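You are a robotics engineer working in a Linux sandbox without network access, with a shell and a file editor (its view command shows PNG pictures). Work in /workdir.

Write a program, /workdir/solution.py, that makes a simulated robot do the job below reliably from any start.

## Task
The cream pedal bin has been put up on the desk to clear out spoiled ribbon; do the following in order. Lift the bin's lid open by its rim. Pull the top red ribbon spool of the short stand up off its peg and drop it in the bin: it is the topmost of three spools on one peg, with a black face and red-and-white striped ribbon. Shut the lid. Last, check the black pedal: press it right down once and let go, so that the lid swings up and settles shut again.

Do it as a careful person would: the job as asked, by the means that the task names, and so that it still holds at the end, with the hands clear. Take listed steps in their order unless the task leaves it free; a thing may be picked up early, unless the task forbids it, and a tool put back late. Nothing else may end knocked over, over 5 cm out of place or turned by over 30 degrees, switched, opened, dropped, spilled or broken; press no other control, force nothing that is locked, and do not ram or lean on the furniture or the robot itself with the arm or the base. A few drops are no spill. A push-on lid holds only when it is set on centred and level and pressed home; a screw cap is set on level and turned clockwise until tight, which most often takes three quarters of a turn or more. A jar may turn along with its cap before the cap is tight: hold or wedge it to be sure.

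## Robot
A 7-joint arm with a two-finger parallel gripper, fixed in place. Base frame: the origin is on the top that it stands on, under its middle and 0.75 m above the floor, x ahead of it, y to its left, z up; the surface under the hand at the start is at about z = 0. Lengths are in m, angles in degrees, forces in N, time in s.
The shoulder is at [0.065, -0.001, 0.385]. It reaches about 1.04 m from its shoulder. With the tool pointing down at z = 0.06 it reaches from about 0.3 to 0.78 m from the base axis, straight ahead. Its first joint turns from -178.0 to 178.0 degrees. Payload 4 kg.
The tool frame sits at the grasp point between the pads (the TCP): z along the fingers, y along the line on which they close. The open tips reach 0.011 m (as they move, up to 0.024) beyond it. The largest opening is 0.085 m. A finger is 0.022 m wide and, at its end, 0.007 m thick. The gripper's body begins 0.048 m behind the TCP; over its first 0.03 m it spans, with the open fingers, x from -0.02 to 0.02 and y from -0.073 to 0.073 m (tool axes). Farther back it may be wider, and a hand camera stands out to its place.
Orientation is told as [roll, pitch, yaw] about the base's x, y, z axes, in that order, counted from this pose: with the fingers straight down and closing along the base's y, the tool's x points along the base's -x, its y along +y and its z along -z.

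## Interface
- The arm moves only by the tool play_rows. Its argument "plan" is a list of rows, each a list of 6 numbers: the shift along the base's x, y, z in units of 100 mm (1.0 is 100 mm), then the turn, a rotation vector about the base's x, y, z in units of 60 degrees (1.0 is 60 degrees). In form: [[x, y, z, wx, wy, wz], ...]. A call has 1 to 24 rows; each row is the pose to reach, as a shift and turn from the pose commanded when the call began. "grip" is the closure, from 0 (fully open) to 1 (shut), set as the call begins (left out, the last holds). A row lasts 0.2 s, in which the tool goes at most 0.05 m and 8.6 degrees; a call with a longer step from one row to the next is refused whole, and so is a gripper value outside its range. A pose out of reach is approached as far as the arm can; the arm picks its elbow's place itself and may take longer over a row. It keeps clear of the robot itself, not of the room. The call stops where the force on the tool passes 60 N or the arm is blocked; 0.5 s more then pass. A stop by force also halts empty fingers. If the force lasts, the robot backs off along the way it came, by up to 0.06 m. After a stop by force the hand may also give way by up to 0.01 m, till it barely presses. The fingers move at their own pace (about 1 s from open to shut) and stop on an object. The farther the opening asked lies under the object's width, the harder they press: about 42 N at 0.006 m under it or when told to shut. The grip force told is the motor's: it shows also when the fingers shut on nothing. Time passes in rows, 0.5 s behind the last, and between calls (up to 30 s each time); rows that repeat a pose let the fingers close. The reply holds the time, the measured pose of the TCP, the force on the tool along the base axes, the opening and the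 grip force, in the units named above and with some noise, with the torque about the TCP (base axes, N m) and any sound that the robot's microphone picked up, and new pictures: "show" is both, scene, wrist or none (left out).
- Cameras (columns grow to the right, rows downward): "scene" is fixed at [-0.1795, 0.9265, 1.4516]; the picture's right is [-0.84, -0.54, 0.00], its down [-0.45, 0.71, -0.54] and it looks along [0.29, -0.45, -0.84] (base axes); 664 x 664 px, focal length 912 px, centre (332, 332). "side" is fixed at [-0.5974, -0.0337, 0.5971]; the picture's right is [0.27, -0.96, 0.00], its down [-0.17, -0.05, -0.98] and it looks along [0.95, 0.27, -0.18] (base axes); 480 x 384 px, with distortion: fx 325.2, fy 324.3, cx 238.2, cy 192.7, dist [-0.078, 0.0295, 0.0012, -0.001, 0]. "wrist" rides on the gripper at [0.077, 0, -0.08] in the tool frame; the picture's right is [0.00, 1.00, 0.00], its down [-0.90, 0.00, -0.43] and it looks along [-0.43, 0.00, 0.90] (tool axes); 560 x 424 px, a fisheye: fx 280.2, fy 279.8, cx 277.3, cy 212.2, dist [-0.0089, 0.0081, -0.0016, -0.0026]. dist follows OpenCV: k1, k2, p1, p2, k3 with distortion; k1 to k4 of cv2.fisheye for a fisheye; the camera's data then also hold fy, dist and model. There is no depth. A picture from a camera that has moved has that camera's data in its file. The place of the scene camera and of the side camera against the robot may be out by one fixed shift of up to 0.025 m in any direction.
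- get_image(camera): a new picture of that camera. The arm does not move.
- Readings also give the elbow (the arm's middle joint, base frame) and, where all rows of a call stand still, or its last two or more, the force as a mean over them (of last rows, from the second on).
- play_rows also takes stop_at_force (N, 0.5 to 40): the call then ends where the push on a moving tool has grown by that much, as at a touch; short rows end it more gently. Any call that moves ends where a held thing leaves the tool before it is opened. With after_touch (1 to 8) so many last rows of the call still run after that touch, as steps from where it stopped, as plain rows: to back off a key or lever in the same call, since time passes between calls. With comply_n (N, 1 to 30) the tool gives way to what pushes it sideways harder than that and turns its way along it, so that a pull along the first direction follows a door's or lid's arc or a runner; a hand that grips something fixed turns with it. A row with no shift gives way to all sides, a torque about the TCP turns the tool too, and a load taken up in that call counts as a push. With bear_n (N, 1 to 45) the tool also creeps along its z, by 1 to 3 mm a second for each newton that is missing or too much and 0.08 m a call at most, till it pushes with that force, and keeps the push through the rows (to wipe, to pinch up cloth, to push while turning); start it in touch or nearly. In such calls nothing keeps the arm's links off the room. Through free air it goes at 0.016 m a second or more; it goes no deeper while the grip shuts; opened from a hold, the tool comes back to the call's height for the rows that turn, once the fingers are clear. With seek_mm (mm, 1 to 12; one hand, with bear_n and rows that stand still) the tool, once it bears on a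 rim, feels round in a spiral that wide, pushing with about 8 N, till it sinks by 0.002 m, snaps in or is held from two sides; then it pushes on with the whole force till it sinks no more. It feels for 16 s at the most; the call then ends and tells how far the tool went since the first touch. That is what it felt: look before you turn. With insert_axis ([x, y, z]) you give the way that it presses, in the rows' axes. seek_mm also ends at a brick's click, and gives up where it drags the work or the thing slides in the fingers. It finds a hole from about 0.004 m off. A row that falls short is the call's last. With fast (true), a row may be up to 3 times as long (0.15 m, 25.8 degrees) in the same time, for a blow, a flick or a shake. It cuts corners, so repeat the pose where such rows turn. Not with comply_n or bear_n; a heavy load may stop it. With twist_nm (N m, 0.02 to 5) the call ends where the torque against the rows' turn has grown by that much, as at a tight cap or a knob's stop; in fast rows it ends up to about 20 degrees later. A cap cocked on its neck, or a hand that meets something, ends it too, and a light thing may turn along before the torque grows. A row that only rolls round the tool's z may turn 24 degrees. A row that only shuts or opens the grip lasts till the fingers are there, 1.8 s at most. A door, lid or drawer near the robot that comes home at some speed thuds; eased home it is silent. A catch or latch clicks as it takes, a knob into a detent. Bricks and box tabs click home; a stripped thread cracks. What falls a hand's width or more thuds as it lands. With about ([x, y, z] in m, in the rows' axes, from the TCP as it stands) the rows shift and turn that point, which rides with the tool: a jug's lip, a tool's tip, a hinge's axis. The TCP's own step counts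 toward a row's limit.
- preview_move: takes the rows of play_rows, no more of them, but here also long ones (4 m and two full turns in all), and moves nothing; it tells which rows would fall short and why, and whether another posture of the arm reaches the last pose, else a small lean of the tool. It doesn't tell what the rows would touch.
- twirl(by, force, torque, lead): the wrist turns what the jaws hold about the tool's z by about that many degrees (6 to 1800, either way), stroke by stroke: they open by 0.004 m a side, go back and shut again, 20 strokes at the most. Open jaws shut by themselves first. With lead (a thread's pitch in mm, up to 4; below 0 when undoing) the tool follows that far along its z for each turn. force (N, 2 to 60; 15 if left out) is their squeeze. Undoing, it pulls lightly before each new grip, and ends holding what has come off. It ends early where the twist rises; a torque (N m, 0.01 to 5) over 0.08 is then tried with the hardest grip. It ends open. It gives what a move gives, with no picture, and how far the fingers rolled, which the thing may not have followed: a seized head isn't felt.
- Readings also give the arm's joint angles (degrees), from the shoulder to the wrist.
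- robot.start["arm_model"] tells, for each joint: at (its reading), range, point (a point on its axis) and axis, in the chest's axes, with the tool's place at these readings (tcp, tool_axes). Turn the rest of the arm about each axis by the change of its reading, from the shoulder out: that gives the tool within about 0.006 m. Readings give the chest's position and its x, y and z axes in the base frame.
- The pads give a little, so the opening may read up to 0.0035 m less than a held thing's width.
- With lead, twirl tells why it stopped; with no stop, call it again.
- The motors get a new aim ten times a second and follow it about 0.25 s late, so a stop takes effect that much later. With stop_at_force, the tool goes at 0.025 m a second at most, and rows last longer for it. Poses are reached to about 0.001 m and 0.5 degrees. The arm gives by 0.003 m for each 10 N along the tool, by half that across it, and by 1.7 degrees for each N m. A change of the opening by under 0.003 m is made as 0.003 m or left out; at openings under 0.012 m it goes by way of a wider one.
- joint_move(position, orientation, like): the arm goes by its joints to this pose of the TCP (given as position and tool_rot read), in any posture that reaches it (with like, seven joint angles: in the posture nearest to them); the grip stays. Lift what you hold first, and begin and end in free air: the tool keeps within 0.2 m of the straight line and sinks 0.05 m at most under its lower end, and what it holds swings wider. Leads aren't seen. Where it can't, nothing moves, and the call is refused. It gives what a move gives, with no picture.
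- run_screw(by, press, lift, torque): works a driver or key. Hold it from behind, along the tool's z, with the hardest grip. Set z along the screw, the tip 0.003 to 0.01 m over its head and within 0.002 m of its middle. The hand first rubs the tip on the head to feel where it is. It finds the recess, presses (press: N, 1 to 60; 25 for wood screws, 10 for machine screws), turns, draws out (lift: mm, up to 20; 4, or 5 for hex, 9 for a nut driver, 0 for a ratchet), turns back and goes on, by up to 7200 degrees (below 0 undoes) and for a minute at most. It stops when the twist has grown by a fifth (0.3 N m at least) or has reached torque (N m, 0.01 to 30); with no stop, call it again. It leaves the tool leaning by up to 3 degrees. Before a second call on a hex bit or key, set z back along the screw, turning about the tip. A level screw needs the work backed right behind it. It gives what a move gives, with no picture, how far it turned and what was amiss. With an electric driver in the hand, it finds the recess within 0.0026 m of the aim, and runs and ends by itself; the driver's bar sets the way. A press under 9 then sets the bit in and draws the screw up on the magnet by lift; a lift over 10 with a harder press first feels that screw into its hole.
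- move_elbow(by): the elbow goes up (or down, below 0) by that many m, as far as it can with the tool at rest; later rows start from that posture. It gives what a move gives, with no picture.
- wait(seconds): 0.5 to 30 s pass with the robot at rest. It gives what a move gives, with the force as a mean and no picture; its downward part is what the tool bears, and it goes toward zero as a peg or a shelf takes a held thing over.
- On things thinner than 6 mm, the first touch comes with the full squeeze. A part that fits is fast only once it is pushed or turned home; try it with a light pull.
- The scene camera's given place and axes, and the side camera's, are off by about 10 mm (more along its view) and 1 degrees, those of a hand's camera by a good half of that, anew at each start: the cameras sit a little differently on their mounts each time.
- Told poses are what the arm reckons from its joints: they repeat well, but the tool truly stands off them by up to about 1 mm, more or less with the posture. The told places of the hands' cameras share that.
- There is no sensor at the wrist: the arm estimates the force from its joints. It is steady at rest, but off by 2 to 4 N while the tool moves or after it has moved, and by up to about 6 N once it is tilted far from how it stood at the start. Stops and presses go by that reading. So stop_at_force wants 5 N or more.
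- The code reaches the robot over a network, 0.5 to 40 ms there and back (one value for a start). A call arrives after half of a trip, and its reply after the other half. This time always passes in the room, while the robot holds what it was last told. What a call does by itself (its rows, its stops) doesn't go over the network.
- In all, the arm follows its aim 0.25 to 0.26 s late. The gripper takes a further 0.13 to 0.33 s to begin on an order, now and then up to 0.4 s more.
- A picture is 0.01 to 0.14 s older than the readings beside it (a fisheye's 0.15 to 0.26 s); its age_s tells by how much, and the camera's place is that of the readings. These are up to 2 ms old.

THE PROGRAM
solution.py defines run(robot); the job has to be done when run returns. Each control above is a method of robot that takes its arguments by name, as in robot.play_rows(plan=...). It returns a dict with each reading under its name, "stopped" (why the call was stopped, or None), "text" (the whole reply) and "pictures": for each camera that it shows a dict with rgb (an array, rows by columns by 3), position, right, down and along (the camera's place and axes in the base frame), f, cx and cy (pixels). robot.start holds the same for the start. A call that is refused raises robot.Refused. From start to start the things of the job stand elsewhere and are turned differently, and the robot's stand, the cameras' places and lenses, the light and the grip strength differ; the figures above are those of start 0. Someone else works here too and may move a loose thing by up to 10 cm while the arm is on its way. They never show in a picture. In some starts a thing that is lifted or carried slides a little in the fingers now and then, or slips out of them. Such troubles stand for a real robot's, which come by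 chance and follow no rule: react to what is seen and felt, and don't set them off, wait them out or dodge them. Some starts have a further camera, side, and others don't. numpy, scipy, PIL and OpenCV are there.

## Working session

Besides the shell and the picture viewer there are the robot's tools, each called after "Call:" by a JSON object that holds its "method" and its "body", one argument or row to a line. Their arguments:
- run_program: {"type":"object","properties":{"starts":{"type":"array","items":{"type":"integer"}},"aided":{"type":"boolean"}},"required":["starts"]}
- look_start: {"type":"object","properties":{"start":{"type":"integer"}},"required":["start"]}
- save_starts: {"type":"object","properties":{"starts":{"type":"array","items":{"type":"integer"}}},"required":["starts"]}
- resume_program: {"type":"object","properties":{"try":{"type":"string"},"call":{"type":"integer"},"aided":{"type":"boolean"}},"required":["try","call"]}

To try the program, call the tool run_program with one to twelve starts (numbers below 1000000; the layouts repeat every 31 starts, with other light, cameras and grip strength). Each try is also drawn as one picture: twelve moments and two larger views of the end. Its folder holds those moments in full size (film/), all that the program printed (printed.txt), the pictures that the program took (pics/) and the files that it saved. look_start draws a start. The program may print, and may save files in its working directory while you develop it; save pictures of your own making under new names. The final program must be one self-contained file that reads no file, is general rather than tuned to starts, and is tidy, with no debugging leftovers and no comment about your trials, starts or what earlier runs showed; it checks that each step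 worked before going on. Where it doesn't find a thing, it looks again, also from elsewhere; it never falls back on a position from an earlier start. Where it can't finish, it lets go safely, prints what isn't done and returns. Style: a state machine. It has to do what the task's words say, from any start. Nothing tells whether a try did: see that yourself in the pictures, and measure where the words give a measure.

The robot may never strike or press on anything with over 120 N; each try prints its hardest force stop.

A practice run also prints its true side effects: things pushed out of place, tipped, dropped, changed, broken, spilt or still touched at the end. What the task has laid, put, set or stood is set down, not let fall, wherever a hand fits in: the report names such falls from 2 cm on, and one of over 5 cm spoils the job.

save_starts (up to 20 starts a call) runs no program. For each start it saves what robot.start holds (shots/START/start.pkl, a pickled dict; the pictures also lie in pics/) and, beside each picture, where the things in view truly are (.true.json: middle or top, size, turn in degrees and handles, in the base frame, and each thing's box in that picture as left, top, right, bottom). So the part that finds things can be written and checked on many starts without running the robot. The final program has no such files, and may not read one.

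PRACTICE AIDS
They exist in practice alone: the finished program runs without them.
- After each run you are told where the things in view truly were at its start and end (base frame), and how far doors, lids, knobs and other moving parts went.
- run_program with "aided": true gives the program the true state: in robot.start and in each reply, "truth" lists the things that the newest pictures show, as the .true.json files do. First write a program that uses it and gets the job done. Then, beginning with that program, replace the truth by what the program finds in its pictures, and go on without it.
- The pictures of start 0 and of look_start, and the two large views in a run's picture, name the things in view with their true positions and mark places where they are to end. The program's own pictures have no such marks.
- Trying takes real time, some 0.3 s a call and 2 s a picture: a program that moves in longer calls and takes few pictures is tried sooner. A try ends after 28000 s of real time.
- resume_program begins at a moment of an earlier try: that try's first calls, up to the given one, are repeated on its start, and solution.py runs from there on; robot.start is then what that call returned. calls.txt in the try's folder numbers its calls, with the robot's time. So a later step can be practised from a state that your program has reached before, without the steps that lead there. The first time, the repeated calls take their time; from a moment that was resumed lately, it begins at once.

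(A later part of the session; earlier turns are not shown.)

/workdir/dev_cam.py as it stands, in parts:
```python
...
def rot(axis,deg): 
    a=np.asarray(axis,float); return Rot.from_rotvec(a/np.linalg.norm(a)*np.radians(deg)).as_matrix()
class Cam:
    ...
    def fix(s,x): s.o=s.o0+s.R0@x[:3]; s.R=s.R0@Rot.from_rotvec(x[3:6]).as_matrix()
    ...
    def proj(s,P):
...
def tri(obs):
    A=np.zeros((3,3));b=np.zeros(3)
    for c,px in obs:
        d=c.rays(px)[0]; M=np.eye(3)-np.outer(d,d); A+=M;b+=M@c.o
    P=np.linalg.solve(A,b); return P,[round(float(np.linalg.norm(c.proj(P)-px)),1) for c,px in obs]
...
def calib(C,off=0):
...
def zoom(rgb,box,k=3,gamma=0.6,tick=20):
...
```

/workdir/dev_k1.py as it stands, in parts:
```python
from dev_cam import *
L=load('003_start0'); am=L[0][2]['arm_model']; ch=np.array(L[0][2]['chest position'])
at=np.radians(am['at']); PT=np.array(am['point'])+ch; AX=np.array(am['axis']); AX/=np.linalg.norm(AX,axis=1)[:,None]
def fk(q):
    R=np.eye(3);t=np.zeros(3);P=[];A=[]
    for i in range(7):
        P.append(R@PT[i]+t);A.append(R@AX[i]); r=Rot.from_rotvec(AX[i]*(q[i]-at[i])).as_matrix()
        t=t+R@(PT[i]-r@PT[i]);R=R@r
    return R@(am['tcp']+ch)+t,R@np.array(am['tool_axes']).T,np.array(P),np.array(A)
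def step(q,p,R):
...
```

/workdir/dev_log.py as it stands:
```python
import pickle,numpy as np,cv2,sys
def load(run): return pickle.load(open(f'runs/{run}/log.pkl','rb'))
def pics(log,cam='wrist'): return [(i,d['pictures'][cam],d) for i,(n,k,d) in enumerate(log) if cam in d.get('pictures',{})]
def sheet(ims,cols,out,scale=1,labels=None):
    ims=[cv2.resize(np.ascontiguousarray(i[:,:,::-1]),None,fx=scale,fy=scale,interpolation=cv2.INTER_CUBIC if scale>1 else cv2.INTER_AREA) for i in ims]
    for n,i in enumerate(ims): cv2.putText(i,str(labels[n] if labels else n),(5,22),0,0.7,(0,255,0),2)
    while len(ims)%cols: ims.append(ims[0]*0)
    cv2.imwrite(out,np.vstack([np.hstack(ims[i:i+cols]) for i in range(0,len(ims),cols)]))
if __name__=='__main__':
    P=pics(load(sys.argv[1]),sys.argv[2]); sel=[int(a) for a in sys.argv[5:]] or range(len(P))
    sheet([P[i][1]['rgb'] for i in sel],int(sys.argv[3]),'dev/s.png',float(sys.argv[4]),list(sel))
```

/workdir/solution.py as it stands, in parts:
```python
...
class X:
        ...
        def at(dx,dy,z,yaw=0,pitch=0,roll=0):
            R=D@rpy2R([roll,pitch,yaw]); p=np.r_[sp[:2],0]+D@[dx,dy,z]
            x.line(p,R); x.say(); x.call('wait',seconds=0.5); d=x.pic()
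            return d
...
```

View /workdir/dev/s.png

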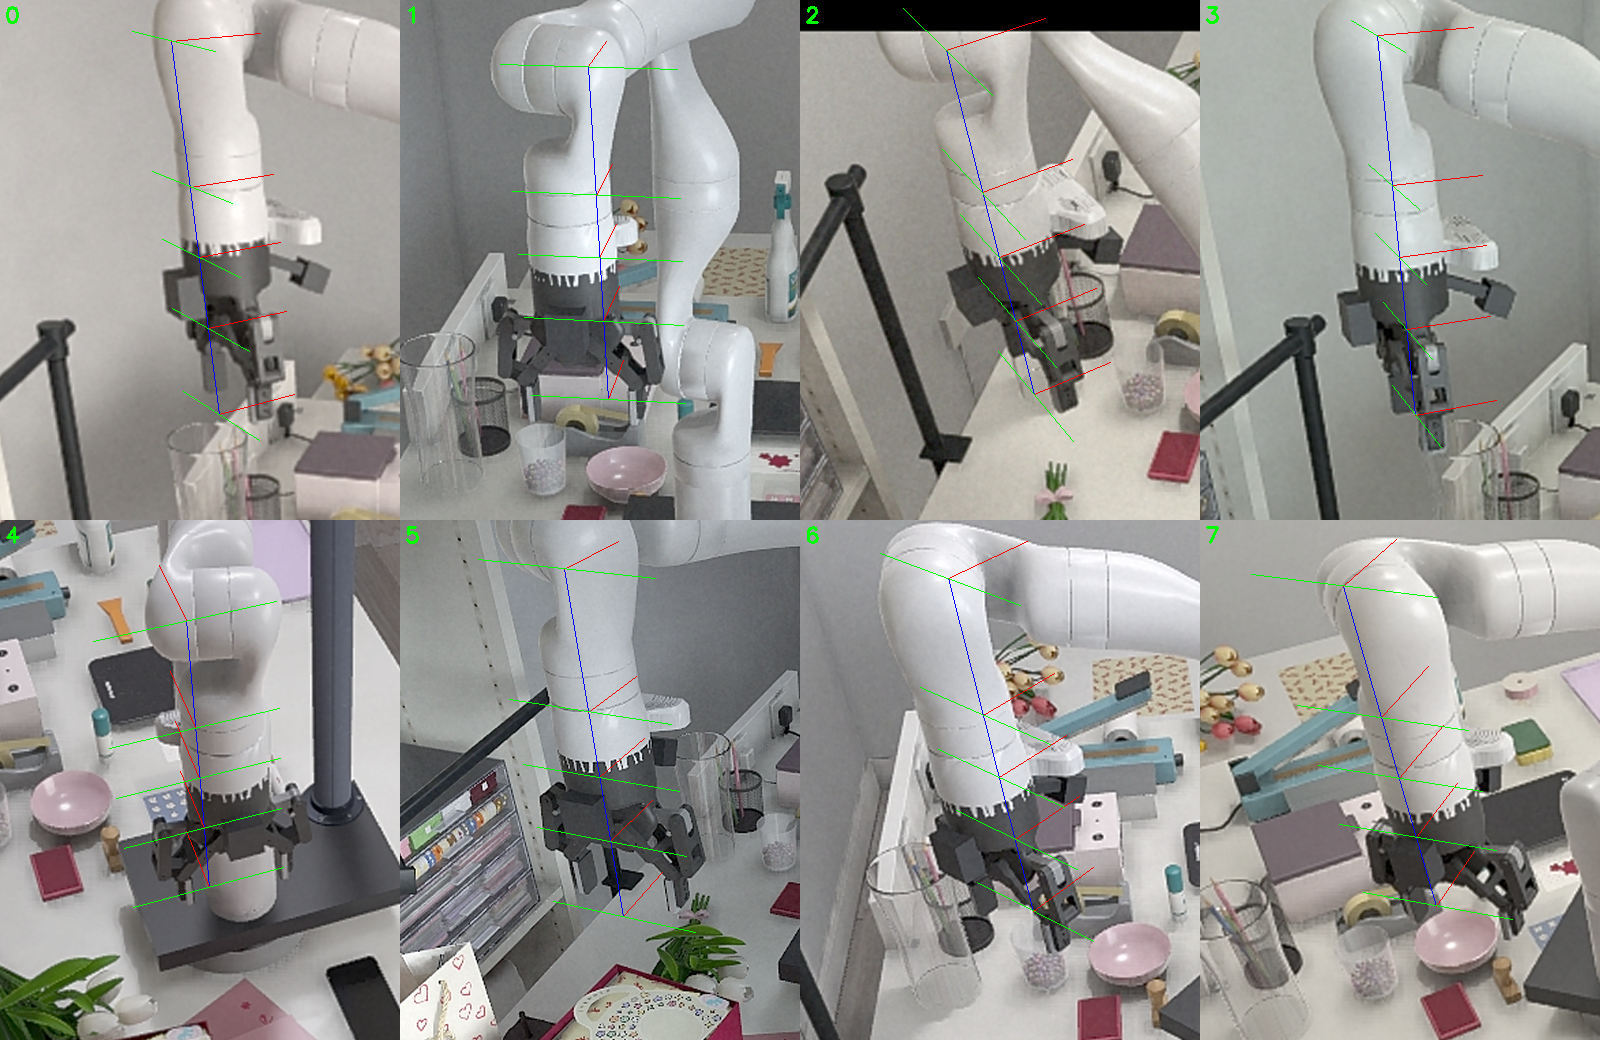

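```bash
cd /workdir; cat > src/a_geom.py <<'E'
"""Open the pedal bin by its rim, bin the top ribbon spool, shut the lid and try the pedal."""

import itertools

import cv2
import numpy as np
from scipy import ndimage
from scipy.optimize import least_squares
from scipy.spatial.transform import Rotation

# Lengths are in metres, angles in degrees and forces in newtons.

# The bin, in its own frame: x towards the pedal, z up from the desk.
BIN_RADIUS = 0.125
BIN_HEIGHT = 0.345
LID_RADIUS = 0.127
LID_TOP = 0.385
HINGE = np.array([-0.126, 0.0, 0.349])
LID_OPEN = 94.0
TAB_REACH, TAB_HALF_WIDTH, TAB_Z = 0.147, 0.035, 0.351
PEDAL_NEAR, PEDAL_FAR, PEDAL_HALF_WIDTH, PEDAL_Z = 0.128, 0.172, 0.04, 0.044
PEDAL_TRAVEL = 0.026

# The spool and its stand.
SPOOL_RADIUS = 0.034
SPOOL_THICKNESS = 0.025
SPOOL_TOP = 0.084
PEG_TOP = 0.132

# The robot.
MAX_GAP = 0.085
MAST_XY = np.array([-0.06, 0.16])
TRAVEL_FLOOR = 0.44

X, Y, Z = np.eye(3)
TOOL_DOWN = np.diag([-1.0, 1.0, -1.0])


class Setback(Exception):
    """A step did not come off."""


# ---------------------------------------------------------------- geometry

def unit(v):
    v = np.asarray(v, float)
    return v / np.maximum(np.linalg.norm(v, axis=-1, keepdims=True), 1e-12)


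def turn(axis, degrees):
    return Rotation.from_rotvec(unit(axis) * degrees, degrees=True).as_matrix()


def rotvec(matrix):
    return Rotation.from_matrix(matrix).as_rotvec()


def heading(degrees):
    return np.array([np.cos(np.radians(degrees)), np.sin(np.radians(degrees)), 0.0])


def bearing(v):
    return float(np.degrees(np.arctan2(v[1], v[0])))


def frame(position, z_axis, x_towards):
    """A tool pose (4 x 4) with the fingers along z_axis and the camera on the side x_towards."""
    z = unit(z_axis)
    x = unit(x_towards - z * np.dot(x_towards, z))
    return placed(position, np.column_stack([x, np.cross(z, x), z]))


def placed(position, axes=np.eye(3)):
    pose = np.eye(4)
    pose[:3, :3], pose[:3, 3] = axes, position
    return pose


def shifted(pose, offset):
    return placed(pose[:3, 3] + offset, pose[:3, :3])


def carried(pose, points):
    return np.asarray(points) @ pose[:3, :3].T + pose[:3, 3]


def between(a, b, count):
    """count evenly spaced poses after a, the last of them b."""
    share = np.arange(1, count + 1)[:, None] / count
    poses = np.tile(np.eye(4), (count, 1, 1))
    poses[:, :3, 3] = a[:3, 3] + share * (b[:3, 3] - a[:3, 3])
    poses[:, :3, :3] = Rotation.from_rotvec(share * rotvec(b[:3, :3] @ a[:3, :3].T)).as_matrix() @ a[:3, :3]
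    return list(poses)


def pose_gap(a, b):
    """Distance and angle between two poses."""
    return np.linalg.norm(a[:3, 3] - b[:3, 3]), np.degrees(np.linalg.norm(rotvec(a[:3, :3] @ b[:3, :3].T)))


def cylinder_distance(points, radius, low, high):
    out = np.hypot(points[..., 0], points[..., 1]) - radius
    over = np.maximum(points[..., 2] - high, low - points[..., 2])
    return np.hypot(np.maximum(out, 0), np.maximum(over, 0)) + np.minimum(np.maximum(out, over), 0)


def box_distance(points, low, high):
    out = np.maximum(np.asarray(low) - points, points - np.asarray(high))
    return np.linalg.norm(np.maximum(out, 0), axis=-1) + np.minimum(out.max(-1), 0)


class Bin:
    """Where the bin stands and which way its pedal points."""

    def __init__(self, x, y, front):
        self.centre = np.array([x, y, 0.0])
        self.front = front
        self.pose = placed(self.centre, turn(Z, front))

    def lid_pose(self, angle):
        """Carries points of the shut lid, given in the bin's frame, to the lid at this angle."""
        return self.pose @ placed(HINGE, turn(Y, -angle)) @ placed(-HINGE)

    def body_distance(self, points):
        """Distance to the open-topped body."""
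        p = points - self.centre
        wall = np.abs(np.hypot(p[..., 0], p[..., 1]) - (BIN_RADIUS - 0.006)) - 0.006
        wall = np.where(p[..., 2] > BIN_HEIGHT, np.hypot(np.maximum(wall, 0), p[..., 2] - BIN_HEIGHT), wall)
        return np.minimum(wall, cylinder_distance(p, BIN_RADIUS, 0.0, 0.06))

    def lid_distance(self, points, angle, tab=True):
        p = carried(np.linalg.inv(self.lid_pose(angle)), points)
        gap = np.minimum(cylinder_distance(p, LID_RADIUS, BIN_HEIGHT, LID_TOP - 0.02),
                         cylinder_distance(p, LID_RADIUS - 0.02, BIN_HEIGHT, LID_TOP))
        if tab:
            gap = np.minimum(gap, box_distance(p, [0.1, -TAB_HALF_WIDTH, TAB_Z - 0.003],
                                               [TAB_REACH, TAB_HALF_WIDTH, TAB_Z + 0.003]))
        return gap

E
cat > src/b_arm.py <<'E'

# ---------------------------------------------------------------- the arm and what it must keep off

# Balls that cover the links: (from joint, to joint, share of the way, radius).
LINK_BALLS = np.array([
    (1, 3, 0.4, 0.055), (1, 3, 0.6, 0.06), (1, 3, 0.8, 0.068), (1, 3, 1.0, 0.075),
    (3, 5, 0.22, 0.065), (3, 5, 0.42, 0.05), (3, 5, 0.62, 0.045), (3, 5, 0.82, 0.055), (3, 5, 1.0, 0.06),
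    (5, 6, 0.3, 0.055), (5, 6, 0.6, 0.045), (5, 6, 0.85, 0.042)])
# Balls that cover the hand, in the tool frame: (x, y, z, radius).
HAND_BALLS = np.array([
    (0, 0, -0.135, 0.042), (0, 0, -0.1, 0.042), (0, 0, -0.07, 0.024), (-0.04, 0, -0.1, 0.03),
    (0.09, 0, -0.095, 0.026), (0.06, 0, -0.11, 0.02), (0.06, 0.025, -0.155, 0.028), (0.06, -0.025, -0.155, 0.028)])
# Balls that cover one shut finger, and the share of the half opening by which each moves out.
FINGER_BALLS = np.array([(0, 0.04, -0.075, 0.025), (0, 0.025, -0.045, 0.022), (0, 0.012, -0.018, 0.016),
                         (0, 0.003, 0.003, 0.011)])
FINGER_SPREAD = np.array([0.3, 0.65, 1.0, 1.0])


def hand_balls(gap, fingertips=True):
    finger = FINGER_BALLS.copy()
    finger[:, 1] += FINGER_SPREAD * gap / 2
    finger = finger if fingertips else finger[:2]
    return np.vstack([HAND_BALLS, finger, finger * [1, -1, 1, 1]])


class Arm:
    """Kinematics for many postures at once; joint angles are in radians."""

    def __init__(self, start):
        model, chest = start["arm_model"], np.array(start["chest position"])
        self.rest = np.radians(model["at"])
        self.low, self.high = np.radians(model["range"]).T
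        self.points = np.array(model["point"]) + chest
        self.axes = unit(model["axis"])
        self.tool = placed(np.array(model["tcp"]) + chest,
                           Rotation.from_matrix(np.array(model["tool_axes"]).T).as_matrix())
        self.shoulder = np.array([*self.points[0, :2], self.points[1, 2]])
        self.random = np.random.default_rng(0)

    def forward(self, q):
        """Tool poses, and a point on each joint's axis with its direction."""
        link = np.tile(np.eye(4), (len(q), 1, 1))
        step = link.copy()
        points, axes = np.empty((2, len(q), 7, 3))
        for j, (point, axis) in enumerate(zip(self.points, self.axes)):
            points[:, j] = link[:, :3, :3] @ point + link[:, :3, 3]
            axes[:, j] = link[:, :3, :3] @ axis
            angle = (q[:, j] - self.rest[j])[:, None, None]
            cross = np.cross(np.eye(3), axis)
            step[:, :3, :3] = np.eye(3) + np.sin(angle) * cross + (1 - np.cos(angle)) * (cross @ cross)
            step[:, :3, 3] = point - step[:, :3, :3] @ point
            link = link @ step
        return link @ self.tool, points, axes

    def solve(self, q, goals, rounds, damping=1e-4):
        """Goes from q to the goal poses by the least joint motion, as the arm itself does."""
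        for k in range(rounds + 1):
            tool, points, axes = self.forward(q)
            spin = goals[..., :3, :3] @ tool[:, :3, :3].transpose(0, 2, 1)
            sine = (spin[:, [2, 0, 1], [1, 2, 0]] - spin[:, [1, 2, 0], [2, 0, 1]]) / 2
            angle = np.arctan2(np.linalg.norm(sine, axis=1), (np.trace(spin, axis1=1, axis2=2) - 1) / 2)
            error = np.hstack([goals[..., :3, 3] - tool[:, :3, 3], unit(sine) * angle[:, None]])
            if k == rounds:
                return q, np.linalg.norm(error, axis=1) < 0.002
            jacobian = np.concatenate([np.cross(axes, tool[:, None, :3, 3] - points), axes], axis=2)
            square = jacobian.transpose(0, 2, 1) @ jacobian + damping * np.eye(6)
            move = (jacobian @ np.linalg.solve(square, error[..., None]))[..., 0]
            q = q + move / np.maximum(1, np.abs(move).max(1, keepdims=True) / 0.7)

    def postures(self, goals, near):
        """One posture for each goal: from random guesses, half of them around the posture near."""
        q = self.random.uniform(self.low, self.high, (len(goals), 7))
        q[::2] = near + self.random.normal(0, 0.7, q[::2].shape)
        q, _ = self.solve(q, goals, 10, 3e-3)
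        q, reached = self.solve(q, goals, 4)
        q = (q + np.pi) % (2 * np.pi) - np.pi
        return q, reached & (self.slack(q) > 0)

    def slack(self, q):
        """Degrees to the nearest joint stop, or to a stretched elbow."""
        return np.degrees(np.minimum(np.minimum(q - self.low, self.high - q).min(-1), q[..., 3] - np.radians(12)))

    def balls(self, q, hand):
        """Centres and radii of the balls that cover the links and the hand."""
        tool, points, _ = self.forward(q)
        a, b = points[:, LINK_BALLS[:, 0].astype(int)], points[:, LINK_BALLS[:, 1].astype(int)]
        on_links = a + LINK_BALLS[:, 2, None] * (b - a)
        on_hand = hand[:, :3] @ tool[:, :3, :3].transpose(0, 2, 1) + tool[:, None, :3, 3]
        return np.concatenate([on_links, on_hand], axis=1), np.concatenate([LINK_BALLS[:, 3], hand[:, 3]])


class Room:
    """The desk, the robot's own stand, the bin and the clutter that has been seen."""

    CELL = 0.01
    CORNER = np.array([-0.5, -0.9, 0.0])
    SHAPE = (160, 210, 60)

    def __init__(self, arm):
        self.arm = arm
        self.bin = None
        self.field = None

    def set_clutter(self, points):
        """Takes each seen point for the top of something that stands on the desk."""
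        cells = np.round((points - self.CORNER) / self.CELL).astype(int)
        cells = cells[np.all((cells >= 0) & (cells < self.SHAPE), axis=1)]
        tops = np.zeros(self.SHAPE[:2], int)
        np.maximum.at(tops, (cells[:, 0], cells[:, 1]), cells[:, 2])
        free = np.arange(self.SHAPE[2]) > tops[..., None]
        self.field = ndimage.distance_transform_edt(free, sampling=self.CELL).astype(np.float32)

    def clutter_distance(self, points):
        if self.field is None:
            return points[..., 2]
        cells = np.moveaxis((points - self.CORNER) / self.CELL, -1, 0)
        return ndimage.map_coordinates(self.field, cells, order=1, mode="nearest")

    def own_clearance(self, centres, radii):
        on_mast = centres - [*MAST_XY, 0.0]
        gap = np.minimum(cylinder_distance(on_mast, 0.03, 0.0, 0.8),
                         cylinder_distance(on_mast - [0.025, 0, 0], 0.075, 0.77, 0.93)) - radii
        hand = centres[:, 8:]
        stand = np.minimum(box_distance(hand, [-0.12, -0.14, 0.0], [0.13, 0.23, 0.13]),
                           cylinder_distance(hand - self.arm.shoulder * [1, 1, 0], 0.07, 0.0, 0.45))
        upper_arm = np.linalg.norm(hand[:, 3:, None] - centres[:, None, :3], axis=-1).min(-1) - 0.06
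        return np.minimum.reduce([gap.min(1), (stand - radii[8:]).min(1), (upper_arm - radii[11:]).min(1)])

    def clearances(self, q, hand, lid_angles, tab=True):
        """For each posture, the least gap to the robot's own parts, to the bin and to the clutter."""
        centres, radii = self.arm.balls(q, hand)
        to_bin = np.full(len(q), 1.0)
        if self.bin is not None:
            gaps = [self.bin.lid_distance(centres, angle, tab) for angle in lid_angles]
            to_bin = (np.minimum.reduce(gaps + [self.bin.body_distance(centres)]) - radii).min(1)
        return self.own_clearance(centres, radii), to_bin, (self.clutter_distance(centres) - radii).min(1)

    def travel_margin(self, q, hand, lid_angle):
        """Above zero where a posture is fit to be swung through: high up and well clear of everything."""
        centres, radii = self.arm.balls(q, hand)
        own, to_bin, _ = self.clearances(q, hand, [lid_angle])
        height = (centres[:, 3:, 2] - radii[3:]).min(1)
        outreach = np.linalg.norm(centres[..., :2] - self.arm.shoulder[:2], axis=-1).max(1)
        return np.minimum.reduce([own - 0.02, to_bin - 0.025, height - TRAVEL_FLOOR, 0.85 - outreach,
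                                  np.radians(self.arm.slack(q) - 2)])


class Planner:
    """Chooses among ways of doing a step, and finds free paths between postures."""

    def __init__(self, arm, room):
        self.arm, self.room = arm, room

    def route(self, start, goal, hand, lid_angle):
        """Postures to pass from start to goal, each in a straight joint move from the last; or None."""
        least = min(0.0, *self.room.travel_margin(np.array([start, goal]), hand, lid_angle)) - 0.004

        def free(a, b, steps=16):
            share = np.linspace(0, 1, steps)[:, None]
            q = a[..., None, :] + share * (b - a)[..., None, :]
            return self.room.travel_margin(q.reshape(-1, 7), hand, lid_angle).reshape(-1, steps).min(1) > least

        if free(start, goal, 60)[0]:
            return [goal]
        for spread in (0.25, 0.5, 0.9):
            share = self.arm.random.uniform(0, 1, (1500, 1))
            vias = start + share * (goal - start) + self.arm.random.normal(0, spread, (1500, 7))
            vias = vias[self.room.travel_margin(vias, hand, lid_angle) > 0][:300]
            if not len(vias):
                continue
            first, last = vias[free(start, vias)], vias[free(vias, goal)]
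            apart = np.linalg.norm(first[:, None] - last, axis=-1)
            length = np.linalg.norm(first - start, axis=1)[:, None] + 1.1 * apart + np.linalg.norm(goal - last, axis=1)
            for index in np.argsort(length, axis=None)[:60]:
                a, b = first[index // len(last)], last[index % len(last)]
                if free(np.array([start, a, b]), np.array([a, b, goal]), 50).all():
                    return [a, goal] if np.array_equal(a, b) else [a, b, goal]
        return None

    def choose(self, now, paths, merit, hand, lid_angle, costs=0.0, guesses=6000):
        """Picks one of the tool paths, and a posture from which the arm can follow it to its end.

        merit(q, k) rates the postures q at the k-th pose of their paths; below zero is unfit.
        Returns the path's index and the route to its first pose.
        """
        paths = np.array(paths)
        costs = np.broadcast_to(costs, len(paths))
        which = np.repeat(np.arange(len(paths)), max(2, guesses // len(paths)))
        first, fit = self.arm.postures(paths[which, 0], now)
        first[fit] = np.clip(first[fit], self.arm.low, self.arm.high)
        fit[fit] = self.room.travel_margin(first[fit], hand, lid_angle) > 0
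        which, first = which[fit], first[fit]
        q, worst = first, np.full(len(first), np.inf)
        for k in range(paths.shape[1]):
            if not len(q):
                break
            last = q
            q, fit = self.arm.solve(last, paths[which, k], 3)
            worst = np.minimum.reduce([worst, merit(q, k), (self.arm.slack(q) - 6) / 10])
            fit &= (worst > 0) & (np.abs(q - last).max(1) < np.radians(25))
            which, first, q, worst = which[fit], first[fit], q[fit], worst[fit]
        score = np.minimum(worst, 1.0) - costs[which] - 0.04 * np.linalg.norm(first - now, axis=1)
        for index in np.argsort(-score)[:8]:
            route = self.route(now, first[index], hand, lid_angle)
            if route is not None:
                self.note = (len(score), round(worst[index], 2), np.degrees(first[index]).round(), np.degrees(q[index]).round(), len(route))
                return which[index], route
        raise Setback("the arm finds no clear way there")


def rating(gap, least, ample):
    """0 where the gap is the least that will do, 1 where it is ample."""
    return (gap - least) / (ample - least)

E
cat > src/x2.py <<'E'
import pickle
class Xp:
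    def __init__(s,robot):
        s.r=robot; s.last=robot.start; s.log=[('start',None,robot.start)]; s.truth={}; s.upd(robot.start)
        s.arm=Arm(robot.start); s.room=Room(s.arm); s.pl=Planner(s.arm,s.room); s.lid=0
    def upd(s,d):
        for x in d.get('truth') or []: s.truth[x['name']]=x
    def call(s,name,**k):
        d=getattr(s.r,name)(**k)
        if 'position' in d: s.last=d
        s.log.append((name,k,d)); s.upd(d)
        return d
    @property
    def pose(s): return placed(s.last['position'],Rotation.from_euler('xyz',s.last['tool_rot'],degrees=True).as_matrix()@TOOL_DOWN)
    @property
    def q(s): return np.radians(s.last['joint angles'])
    def say(s,tag=''):
        d=s.last
        print(tag,'t',d['time'],'p',d['position'],'F',d['ft_force'],'M',d['moment'],'gap',d['finger_gap'],d['grasp_force'],'q',np.round(d['joint angles']).astype(int).tolist(),'stop',d['stopped'],{k:v for k,v in d.items() if 'sound' in k or 'heard' in k})
    def follow(s,poses,step=0.04,ang=7.5,**k):
        P=[];a=s.pose
        for b in poses:
            d,w=pose_gap(a,b); P+=between(a,b,max(1,int(np.ceil(max(d/step,w/ang))))); a=b
        for i in range(0,len(P),24):
            a=s.pose
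            d=s.call('play_rows',plan=[[float(v) for v in np.r_[(b[:3,3]-a[:3,3])/0.1,np.degrees(rotvec(b[:3,:3]@a[:3,:3].T))/60]] for b in P[i:i+24]],**k)
            if d['stopped']: break
        return d
    def grip(s,g): return s.call('play_rows',plan=[[0]*6],grip=g)
    def travel(s,route,maxd=50):
        a=s.q
        for b in route:
            n=int(np.ceil(np.degrees(abs(b-a).max())/maxd))
            for i in range(1,n+1):
                q=a+(b-a)*i/n; T=s.arm.forward(q[None])[0][0]; t0=s.last['time']; q0=s.q
                s.call('joint_move',position=T[:3,3].tolist(),orientation=Rotation.from_matrix(T[:3,:3]@TOOL_DOWN).as_euler('xyz',degrees=True).tolist(),like=np.degrees(q).tolist())
                print('  jm dq %.0f dt %.1f err'%(np.degrees(abs(q-q0).max()),s.last['time']-t0),np.degrees(s.q-q).round(1),s.last['stopped'])
            a=b
    def pic(s,c='wrist'): return s.call('get_image',camera=c)
    def save(s): pickle.dump(s.log,open('log.pkl','wb'))
    def true_bin(s):
        b=s.truth['pedal bin']; return Bin(*b['centre'][:2],b['yaw']-90)
    def view(s,eye,target,n=12):
        al=unit(np.array(target)-eye); C=np.eye(4)
        cam=placed([0.077,0,-0.08],np.array([[0,1,0],unit([-0.9,0,-0.43]),unit([-0.43,0,0.9])]).T)
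        P=[frame(eye,al,heading(a)+0.01*Z)@np.linalg.inv(cam) for a in np.arange(0,360,360/n)]
        i,route=s.pl.choose(s.q,[[p] for p in P],lambda q,k:np.ones(len(q)),hand_balls(0.085),s.lid,guesses=1500)
        s.travel(route); s.call('wait',seconds=0.5); return s.pic()
def pinch_pose(side,alpha):
    back=heading(side*alpha)
    return frame([TAB_REACH-0.005,side*0.022,TAB_Z],-back,X)
E
cat > src/x3.py <<'E'
def run(robot):
    x=Xp(robot)
    try:
        B=x.room.bin=x.true_bin()
        for eye,t in [([0.15,0,0.62],[0.08,0,0.35]),([0.26,0.05,0.6],[0.1,0,0.35]),([0.2,-0.15,0.6],[0.1,0,0.3]),([0.0,-0.2,0.62],[0.0,0,0.35]),([0.3,-0.2,0.6],[0.1,0,0.2])]:
            x.view(carried(B.pose,eye),carried(B.pose,t))
        x.view(np.array([0.4,0.1,0.75]),[-0.06,0.16,0.7]); x.view(np.array([0.25,0.45,0.75]),[-0.06,0.16,0.7]); x.view(np.array([0.35,-0.1,0.7]),[-0.0,0.1,0.3]);x.view(np.array([0.25,0.4,0.7]),[-0.0,0.1,0.3])
        opts=[(s,a) for s in (1,-1) for a in (55,65,75,85)]
        ang=list(np.linspace(0,92,13))
        def path(s,a):
            T=pinch_pose(s,a); pre=B.pose@T@placed([0.02,0,-0.07]); top=shifted(pre,0.19*Z)
            return [top]+between(top,pre,4)+between(pre,B.pose@T,2)+[B.lid_pose(t)@T for t in ang[1:]]
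        lids=[0]*7+ang[1:]
        def merit(q,k):
            o,b,c=x.room.clearances(q,hand_balls(0.03,False),[lids[k]],False)
            return np.minimum(rating(o,0.015,0.05),rating(b,0.002,0.015))
        i,route=x.pl.choose(x.q,[path(*o) for o in opts],merit,hand_balls(0.03),0); print(opts[i],x.pl.note)
        x.grip(0.6); x.say('grip'); x.travel(route); P=path(*opts[i])
        x.follow(P[:5]); x.say('pre'); x.pic(); x.follow([P[5]],0.01); x.pic();x.pic('scene'); x.pic('side')
    finally: x.save()
E
cat src/a_geom.py src/b_arm.py src/x2.py src/x3.py > solution.py
```

```text
(no output)
```

Call:
{"method": "run_program", "body": {
  "starts": [0],
  "aided": true
}}

```text
start 0: the program crashed; ended at 32 s after 17 calls; force stops 0; side effects: none; picture: runs/004_start0/film.png
truly, at the start (base frame, m): pedal bin lid middle [0.202, 0.581, 0.363], turned to -0.0 degrees (shut 0.0, open 94.0); ribbon spool middle [0.57, -0.07, 0.071], turned -135.0 degrees; pedal bin middle [0.203, 0.582, 0.173], turned -46.0 degrees; pedal middle [0.095, 0.478, 0.039], turned to -0.0 degrees (shut 0.0, open 6.0); cradle jaw middle [0.654, -0.02, 0.397], slid to -0.0 (shut 0.0, open 0.022); bow sticker middle [0.347, 0.078, 0.176], turned -135.0 degrees; yellow backing card middle [0.42, 0.062, 0.176], turned -135.0 degrees; sticker pouch middle [0.44, 0.073, 0.176], turned -135.0 degrees; phone cradle middle [0.663, -0.084, 0.395], turned to 17.0 degrees (shut -90.0, open 90.0); thank-you card middle [0.532, 0.154, 0.177], turned -135.0 degrees; care card middle [0.528, 0.16, 0.176], turned -135.0 degrees; gift note card middle [0.535, 0.16, 0.176], turned -135.0 degrees; tissue-wrapped parcel middle [0.478, 0.107, 0.134], turned -140.0 degrees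; red gift box middle [0.481, 0.103, 0.131], turned -140.0 degrees; phone holder boom middle [0.48, -0.352, 0.399], turned to 0.0 degrees (shut 0.0, open 75.0); rope handle middle [0.689, 0.037, 0.222], turned to -0.0 degrees (shut 0.0, open 178.0)
truly, at the end (base frame, m): pedal bin lid middle [0.202, 0.581, 0.363], turned to -0.0 degrees (shut 0.0, open 94.0); ribbon spool middle [0.57, -0.07, 0.071], turned -135.0 degrees; pedal bin middle [0.203, 0.582, 0.173], turned -46.0 degrees; pedal middle [0.095, 0.478, 0.039], turned to -0.0 degrees (shut 0.0, open 6.0)
truly, parts that move: pedal bin lid turns from 0 (shut) to 94 (open) degrees: -0 at the start, -0 to -0 on the way, -0 at the end; pedal turns from 0 (shut) to 6 (open) degrees: -0 at the start, -0 to -0 on the way, -0 at the end; cradle jaw slides from 0 (shut) to 22 (open) mm: -0 at the start, -0 to -0 on the way, -0 at the end; phone cradle turns from -90 (shut) to 90 (open) degrees: 17 at the start, 17 to 17 on the way, 17 at the end; phone holder boom turns from 0 (shut) to 75 (open) degrees: 0 at the start, 0 to 0 on the way, 0 at the end; rope handle turns from 0 (shut) to 178 (open) degrees: -0 at the start, -0 to -0 on the way, -0 at the end
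  jm dq 49 dt 4.3 err [ 1.  -0.   1.1 -0.  -0.2 -0.   0.4] None
  jm dq 42 dt 2.9 err [-3.2  1.  -2.4 -0.  -0.8 -0.   0.7] None
  jm dq 42 dt 2.7 err [-2.1 -1.1 -3.9  0.1  2.   0.1 -2.1] None
  jm dq 45 dt 3.1 err [-10.7   2.3  -8.1  -0.1  -3.6   0.1   3.4] None
  jm dq 39 dt 2.8 err [-6.9  2.7 -3.8 -0.4 -4.7  0.9  4. ] None
  jm dq 27 dt 2.1 err [-1.6  0.7 -0.4 -0.1 -1.9 -0.3  1.8] None
  jm dq 39 dt 3.2 err [-1.3  0.2 -0.4 -0.1 -1.1 -0.4  1.1] None
  jm dq 37 dt 2.2 err [ 1.5 -0.2  0.9  0.   0.6  0.3 -0.4] None
  jm dq 35 dt 2.3 err [-0.5  0.3 -0.7 -0.4  0.1  0.5  0. ] None
  jm dq 27 dt 1.8 err [ 0.7 -0.2  1.1  0.  -0.5 -0.3  0.5] None
  jm dq 29 dt 1.9 err [ 0.8 -0.5  1.8 -0.3 -0.8 -0.4  0.4] None
Traceback (most recent call last):
  File "solution.py", line 410, in run
    x.view(carried(B.pose,eye),carried(B.pose,t))
    ~~~~~~^^^^^^^^^^^^^^^^^^^^^^^^^^^^^^^^^^^^^^^
  File "solution.py", line 400, in view
    i,route=s.pl.choose(s.q,[[p] for p in P],lambda q,k:np.ones(len(q)),hand_balls(0.085),s.lid,guesses=1500)
            ~~~~~~~~~~~^^^^^^^^^^^^^^^^^^^^^^^^^^^^^^^^^^^^^^^^^^^^^^^^^^^^^^^^^^^^^^^^^^^^^^^^^^^^^^^^^^^^^^
  File "solution.py", line 347, in choose
    raise Setback("the arm finds no clear way there")
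<run_path>.Setback: the arm finds no clear way there
```

```bash
cd /workdir; python3 - <<'E'
s=open('src/x2.py').read()
s=s.replace("""        i,route=s.pl.choose(s.q,[[p] for p in P],lambda q,k:np.ones(len(q)),hand_balls(0.085),s.lid,guesses=1500)
""","""        try: i,route=s.pl.choose(s.q,[[p] for p in P],lambda q,k:np.ones(len(q)),hand_balls(0.085),s.lid,guesses=1500)
        except Setback: print('no view',eye); return
""").replace("""np.degrees(s.q-q).round(1),s.last['stopped'])""","""np.degrees(s.q-q).round(1),'elbow mm',round(1000*np.linalg.norm(s.arm.forward(q[None])[1][0,3]-s.last['elbow'])),np.degrees(q).round(),s.last['stopped'])""")
open('src/x2.py','w').write(s)
s=open('src/x3.py').read()
s=s.replace("x.view(np.array([0.4,0.1,0.75]),[-0.06,0.16,0.7]); x.view(np.array([0.25,0.45,0.75]),[-0.06,0.16,0.7]); x.view(np.array([0.35,-0.1,0.7]),[-0.0,0.1,0.3]);x.view(np.array([0.25,0.4,0.7]),[-0.0,0.1,0.3])",
"x.view(np.array([0.1,0.5,0.7]),[-0.2,0.35,0.55]); x.view(np.array([0.3,0.3,0.65]),[0.05,0.35,0.45]); x.view(np.array([0.3,0.25,0.6]),[0.1,0.2,0.1])")
open('src/x3.py','w').write(s)
E
cat src/a_geom.py src/b_arm.py src/x2.py src/x3.py > solution.py
```

```text
(no output)
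```

Call:
{"method": "run_program", "body": {
  "starts": [0],
  "aided": true
}}

```text
start 0: the program ran to its end; ended at 79 s after 46 calls; force stops 0; side effects: none; picture: runs/005_start0/film.png
truly, at the start (base frame, m): pedal bin lid middle [0.202, 0.581, 0.363], turned to -0.0 degrees (shut 0.0, open 94.0); ribbon spool middle [0.57, -0.07, 0.071], turned -135.0 degrees; pedal bin middle [0.203, 0.582, 0.173], turned -46.0 degrees; pedal middle [0.095, 0.478, 0.039], turned to -0.0 degrees (shut 0.0, open 6.0); cradle jaw middle [0.654, -0.02, 0.397], slid to -0.0 (shut 0.0, open 0.022); bow sticker middle [0.347, 0.078, 0.176], turned -135.0 degrees; yellow backing card middle [0.42, 0.062, 0.176], turned -135.0 degrees; sticker pouch middle [0.44, 0.073, 0.176], turned -135.0 degrees; phone cradle middle [0.663, -0.084, 0.395], turned to 17.0 degrees (shut -90.0, open 90.0); thank-you card middle [0.532, 0.154, 0.177], turned -135.0 degrees; care card middle [0.528, 0.16, 0.176], turned -135.0 degrees; gift note card middle [0.535, 0.16, 0.176], turned -135.0 degrees; tissue-wrapped parcel middle [0.478, 0.107, 0.134], turned -140.0 degrees; red gift box middle [0.481, 0.103, 0.131], turned -140.0 degrees; phone holder boom middle [0.48, -0.352, 0.399], turned to 0.0 degrees (shut 0.0, open 75.0); rope handle middle [0.689, 0.037, 0.222], turned to -0.0 degrees (shut 0.0, open 178.0)
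truly, at the end (base frame, m): pedal bin lid middle [0.202, 0.581, 0.363], turned to -0.0 degrees (shut 0.0, open 94.0); ribbon spool middle [0.57, -0.07, 0.071], turned -135.0 degrees; pedal bin middle [0.203, 0.582, 0.173], turned -46.0 degrees; pedal middle [0.095, 0.478, 0.039], turned to -0.0 degrees (shut 0.0, open 6.0); order card middle [0.223, 0.322, 0.0], turned -135.0 degrees; mobile phone middle [0.106, 0.205, 0.005], turned -45.0 degrees
truly, parts that move: pedal bin lid turns from 0 (shut) to 94 (open) degrees: -0 at the start, -0 to -0 on the way, -0 at the end; pedal turns from 0 (shut) to 6 (open) degrees: -0 at the start, -0 to -0 on the way, -0 at the end; cradle jaw slides from 0 (shut) to 22 (open) mm: -0 at the start, -0 to -0 on the way, -0 at the end; phone cradle turns from -90 (shut) to 90 (open) degrees: 17 at the start, 17 to 17 on the way, 17 at the end; phone holder boom turns from 0 (shut) to 75 (open) degrees: 0 at the start, 0 to 0 on the way, 0 at the end; rope handle turns from 0 (shut) to 178 (open) degrees: -0 at the start, -0 to -0 on the way, -0 at the end; ribbon handle turns from 0 (shut) to 178 (open) degrees: -0 at the start, -0 to -0 on the way, -0 at the end
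5 -0.1 -0.3  0.1  0.3] elbow mm 1 [52.  5. -1. 87. 11. 56. 70.] None
  jm dq 35 dt 2.4 err [ 0.6  0.1  0.5 -0.1  0.2  0.1 -0.2] elbow mm 2 [ 61.  18. -35.  76.  31.  77.  37.] None
  jm dq 35 dt 2.3 err [ 0.6 -0.7  1.7  0.1 -0.9 -0.7  0.8] elbow mm 6 [ 70.  32. -69.  64.  51.  99.   4.] None
no view [0.06406833 0.72586796 0.62      ]
  jm dq 26 dt 2.9 err [ 0.2 -1.3  3.8 -0.3 -3.5 -0.5  1.3] elbow mm 10 [ 68.  32. -94.  43.  32.  83.  -1.] None
  jm dq 30 dt 1.9 err [-0.4 -0.7  4.1 -0.7 -4.8  0.5  1.1] elbow mm 6 [  65.   33. -120.   22.   13.   67.   -6.] None
  jm dq 31 dt 2.0 err [ 7.7  0.1  6.2  0.1  1.6 -0.1 -0.5] elbow mm 3 [  38.    1. -129.   30.   12.   80.   -1.] None
  jm dq 35 dt 2.1 err [ 1.7 -0.5  4.6  0.3 -2.9 -0.5  1.3] elbow mm 7 [  10.  -30. -138.   39.   10.   92.    5.] None
  jm dq 33 dt 2.4 err [-0.5  0.6 -1.6  0.1  1.3  0.  -0.8] elbow mm 4 [ -13.  -36. -107.   72.    4.   75.   -6.] None
  jm dq 29 dt 3.2 err [ 0.4 -0.3  1.5 -0.  -1.2  0.2  0.5] elbow mm 2 [  10.  -18. -110.   43.  -21.   47.  -15.] None
  jm dq 29 dt 2.1 err [ 0.5  0.4 -3.1  0.5  3.7 -0.8 -0.1] elbow mm 4 [  34.   -1. -112.   14.  -47.   18.  -24.] None
  jm dq 37 dt 3.3 err [-0.4 -0.7  1.9 -0.1 -2.6  0.7  0.9] elbow mm 5 [  30.   25. -102.   39.  -32.   54.  -12.] None
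  jm dq 35 dt 2.7 err [ 0.4 -5.5 11.1 -0.  -9.6  3.   6.6] elbow mm 40 [ 25.  51. -91.  64. -17.  90.   1.] None
  jm dq 30 dt 2.8 err [ 0.2  0.4 -0.6 -0.2  0.6 -0.1 -0.5] elbow mm 3 [ -4.  45. -89.  78. -22.  87.  16.] None
  jm dq 30 dt 2.0 err [ 0.  -0.7  1.  -0.1 -1.   0.5  0.9] elbow mm 5 [-34.  45. -97.  92. -18.  82.  24.] None
  jm dq 19 dt 1.7 err [ 0.3  0.1  0.1 -0.1  0.2  0.1 -0.2] elbow mm 1 [ -48.   29. -102.   93.    0.   88.   30.] None
(1, 85) (43, np.float64(0.63), array([-22.,  53., -89., 122., 123., -39.,  32.]), array([ 31.,  57., -45.,  37., 132., -78., -97.]), 2)
grip t 66.8 p [0.2609, 0.206, 0.5058] F [-0.3, 0.8, 1.2] M [-0.29, 0.06, 0.08] gap 0.034 0.0 q [-48, 29, -102, 93, 0, 88, 30] stop None {}
  jm dq 48 dt 3.1 err [-0.3 -0.9  0.8 -0.1 -1.2 -0.8  1.2] elbow mm 7 [ -37.   36. -104.  102.   48.   51.   38.] None
  jm dq 45 dt 2.9 err [ 0.  -0.2  0.3 -0.2 -2.5 -0.3  2.6] elbow mm 1 [-29.  45. -96. 112.  85.   6.  35.] None
  jm dq 45 dt 3.0 err [-0.3 -1.   0.9  0.3 -1.7 -0.9  1.4] elbow mm 8 [-22.  53. -89. 122. 123. -39.  32.] None
pre t 78.1 p [0.1443, 0.4006, 0.3512] F [-0.2, -0.6, 1.9] M [-0.48, -0.32, 0.12] gap 0.034 0.0 q [-13, 79, -69, 129, 129, -28, 60] stop None {}
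```

```bash
cd /workdir; head -12 runs/005_start0/printed.txt; python3 dev_log.py 005_start0 wrist 3 1 1 2 3 4 5 6 7 8 9; python3 -c "
from dev_cam import *
L=load('005_start0'); print(len(pics(L)))
print([ (n,d['text']) for n,k,d in L if n=='joint_move'][0])
"
```

```text
  jm dq 49 dt 4.3 err [ 1.  -0.   1.1 -0.  -0.2 -0.   0.4] elbow mm 1 [  53.    6.  116.   90.   21.   86. -124.] None
  jm dq 42 dt 2.9 err [-3.2  1.  -2.4 -0.  -0.8 -0.   0.7] elbow mm 6 [ 78.   3. 106.  92.  15.  78. -82.] None
  jm dq 42 dt 2.7 err [-2.1 -1.1 -3.9  0.1  2.   0.1 -2.1] elbow mm 9 [104.  -0.  96.  93.   9.  70. -39.] None
  jm dq 45 dt 3.1 err [-10.7   2.3  -8.1  -0.1  -3.6   0.1   3.4] elbow mm 15 [130.  -3.  86.  95.   3.  62.   3.] None
  jm dq 39 dt 2.8 err [-6.9  2.7 -3.8 -0.4 -4.7  0.9  4. ] elbow mm 19 [155.  -7.  76.  97.  -4.  54.  46.] None
  jm dq 27 dt 2.1 err [-1.6  0.4 -0.6  0.2 -1.5 -0.6  1.6] elbow mm 6 [138. -25.  45. 114.  14.  43.  62.] None
  jm dq 42 dt 3.3 err [-2.9  0.3 -1.8 -0.2 -1.8 -0.2  1.7] elbow mm 4 [ 94. -10.  22. 100.  11.  49.  67.] None
  jm dq 39 dt 2.4 err [ 0.3  0.1  0.5 -0.1 -0.3  0.1  0.3] elbow mm 1 [52.  5. -1. 87. 11. 56. 70.] None
  jm dq 35 dt 2.4 err [ 0.6  0.1  0.5 -0.1  0.2  0.1 -0.2] elbow mm 2 [ 61.  18. -35.  76.  31.  77.  37.] None
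  jm dq 35 dt 2.3 err [ 0.6 -0.7  1.7  0.1 -0.9 -0.7  0.8] elbow mm 6 [ 70.  32. -69.  64.  51.  99.   4.] None
no view [0.06406833 0.72586796 0.62      ]
  jm dq 26 dt 2.9 err [ 0.2 -1.3  3.8 -0.3 -3.5 -0.5  1.3] elbow mm 10 [ 68.  32. -94.  43.  32.  83.  -1.] None
10
('joint_move', 'time: 4.3\nposition: [0.1407, -0.3393, 0.5416]\ntool_rot: [-21.1, 17.8, -10.6]\nft_force: [-0.9, 0.4, -0.1]\nmoment: [-0.02, -0.2, -0.16]\nfinger_gap: 0.0851\ngrasp_force: 0.0\njoint angles: [53.5, 6.1, 117.0, 90.1, 21.0, 85.8, -124.1]\nelbow: [0.1021, 0.0319, 0.803]\nchest position: [0.0001, 0.0001, 0.3849]\nchest axes: [[1.0, 0.0, 0.0], [0.0, 1.0, 0.0], [0.0, 0.0, 1.0]]')
```

View /workdir/dev/s.png

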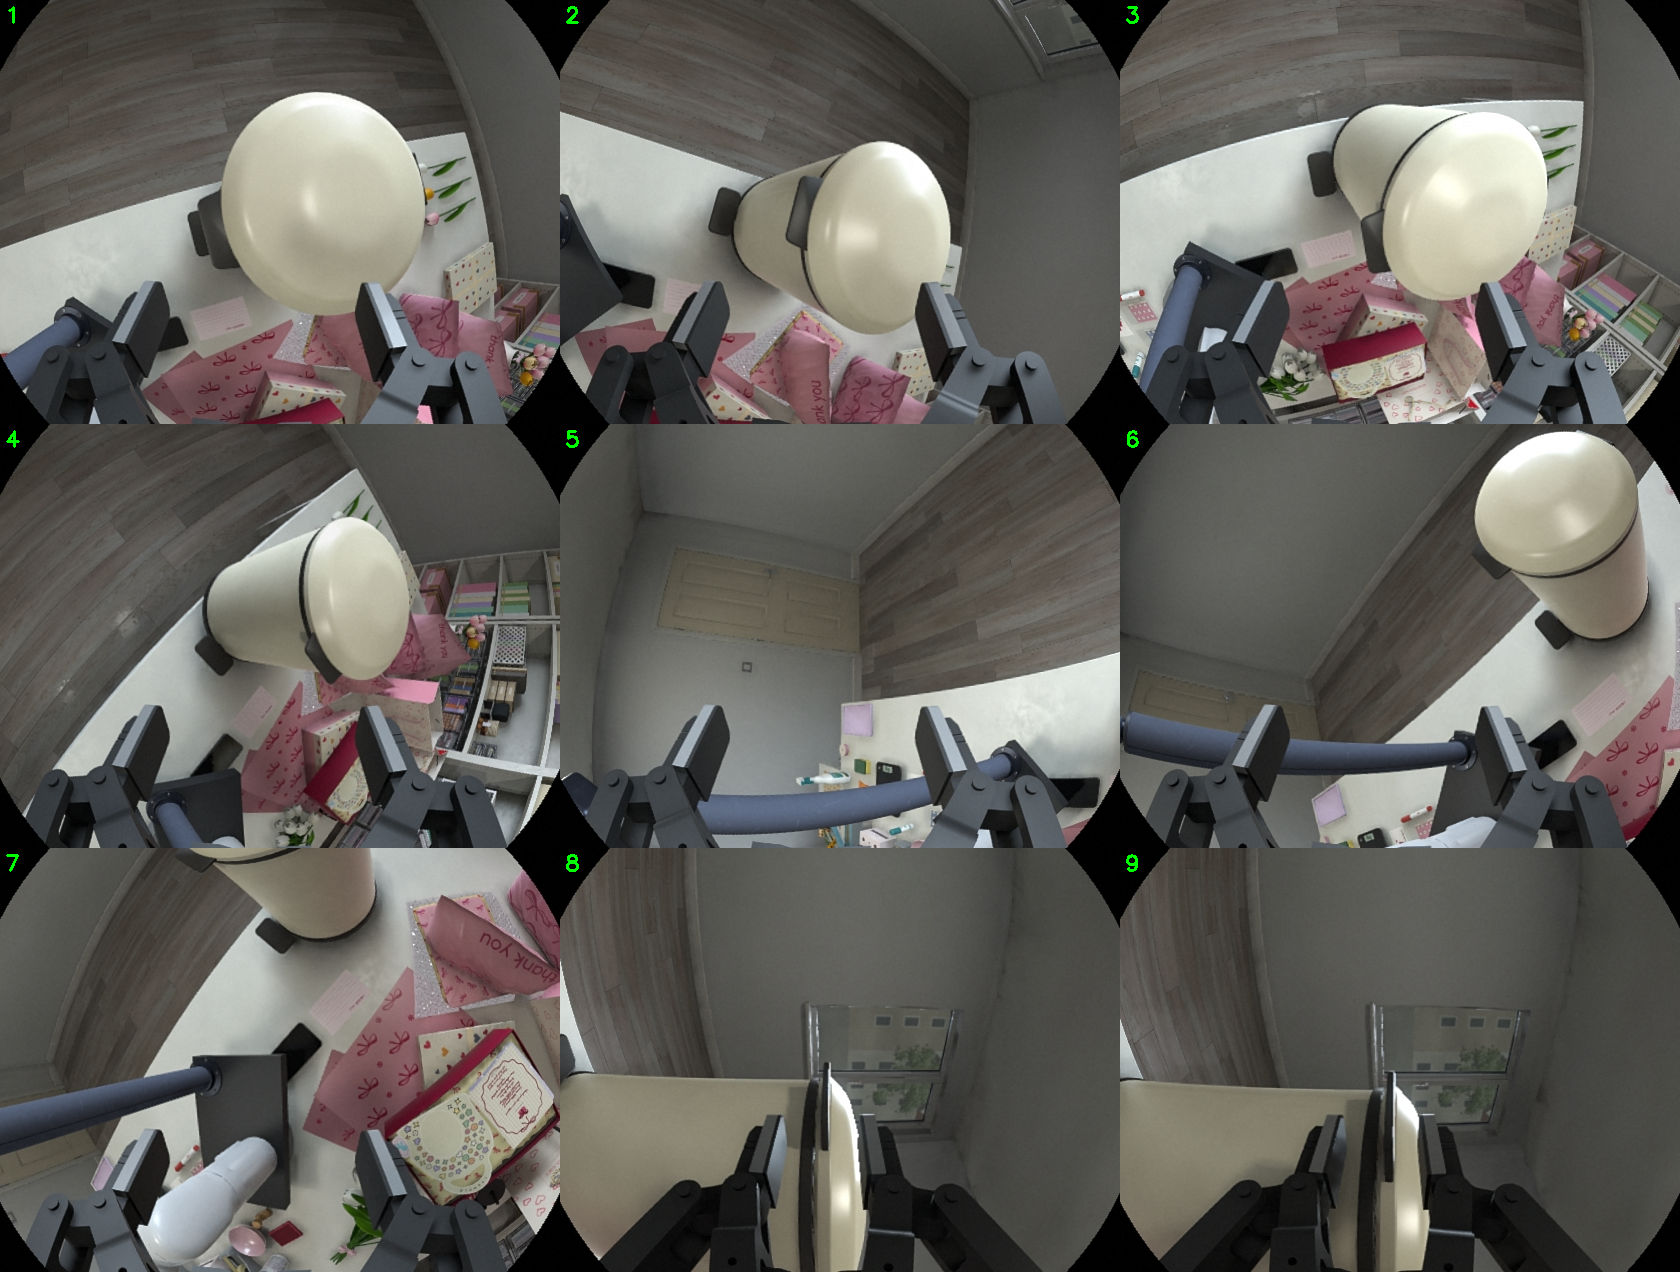

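```bash
cd /workdir; cat > dev_m3.py <<'E'
from dev_cam import *
P=pics(load('005_start0')); C=[Cam(p) for _,p,_ in P]
x,_=calib(C[:8]); np.save('dev/fix0b.npy',x)
for c in C: c.fix(x)
Bc=np.array([0.203,0.582,0]); BR=rot(Z,-136.1)
def W(p): return np.asarray(p)@BR.T+Bc
def circ(r,z): a=np.radians(np.arange(0,361,3)); return np.c_[r*np.cos(a),r*np.sin(a),0*a+z]
def rect(a,b,w,z): 
    c=np.array([[a,-w,z],[b,-w,z],[b,w,z],[a,w,z]]); return np.vstack([np.linspace(c[i],c[i+1],8) for i in range(3)])
curves=[(circ(.125,0),(255,0,0)),(circ(.125,0.02),(255,0,0)),(circ(.125,.345),(0,255,0)),(circ(.127,.352),(0,0,255)),(rect(.12,.147,.035,.353),(255,0,255)),(rect(.128,.172,.04,.044),(255,0,255))]
ims=[]
for i,box in [(1,(170,80,440,330)),(2,(135,110,405,360)),(3,(175,80,445,330)),(4,(170,60,440,310)),(6,(290,0,560,250)),(9,(140,174,410,424))]:
    k=2.2
    im=zoom(C[i].rgb,box,k,tick=50)
    for cu,col in curves:
        for p in (C[i].proj(W(cu))-box[:2])*k: cv2.circle(im,tuple(np.round(p).astype(int).tolist()),1,col,-1)
    ims.append(im)
sheet(ims,3,'dev/s.png')
print(tri([(C[1],[72,325]),(C[3],[70,268]),(C[4],[165,378]),(C[5],[450,338]),(C[6],[345,326]),(C[7],[211,230])]))
print(tri([(C[6],[5,309]),(C[6],[5,309]),(C[5],[45,380])]))
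E
python3 dev_m3.py
```

```text
n 1057 med 0.854 before 2.168 mm [11.  -7.3 -0.4] deg [0.1  0.39 0.01]
(array([-0.05796168,  0.17140191,  0.08468636]), [2.9, 3.7, 2.4, 3.0, 2.0, 3.0])
(array([-0.04319545,  0.18309021,  0.75754344]), [24.0, 24.0, 51.7])
```

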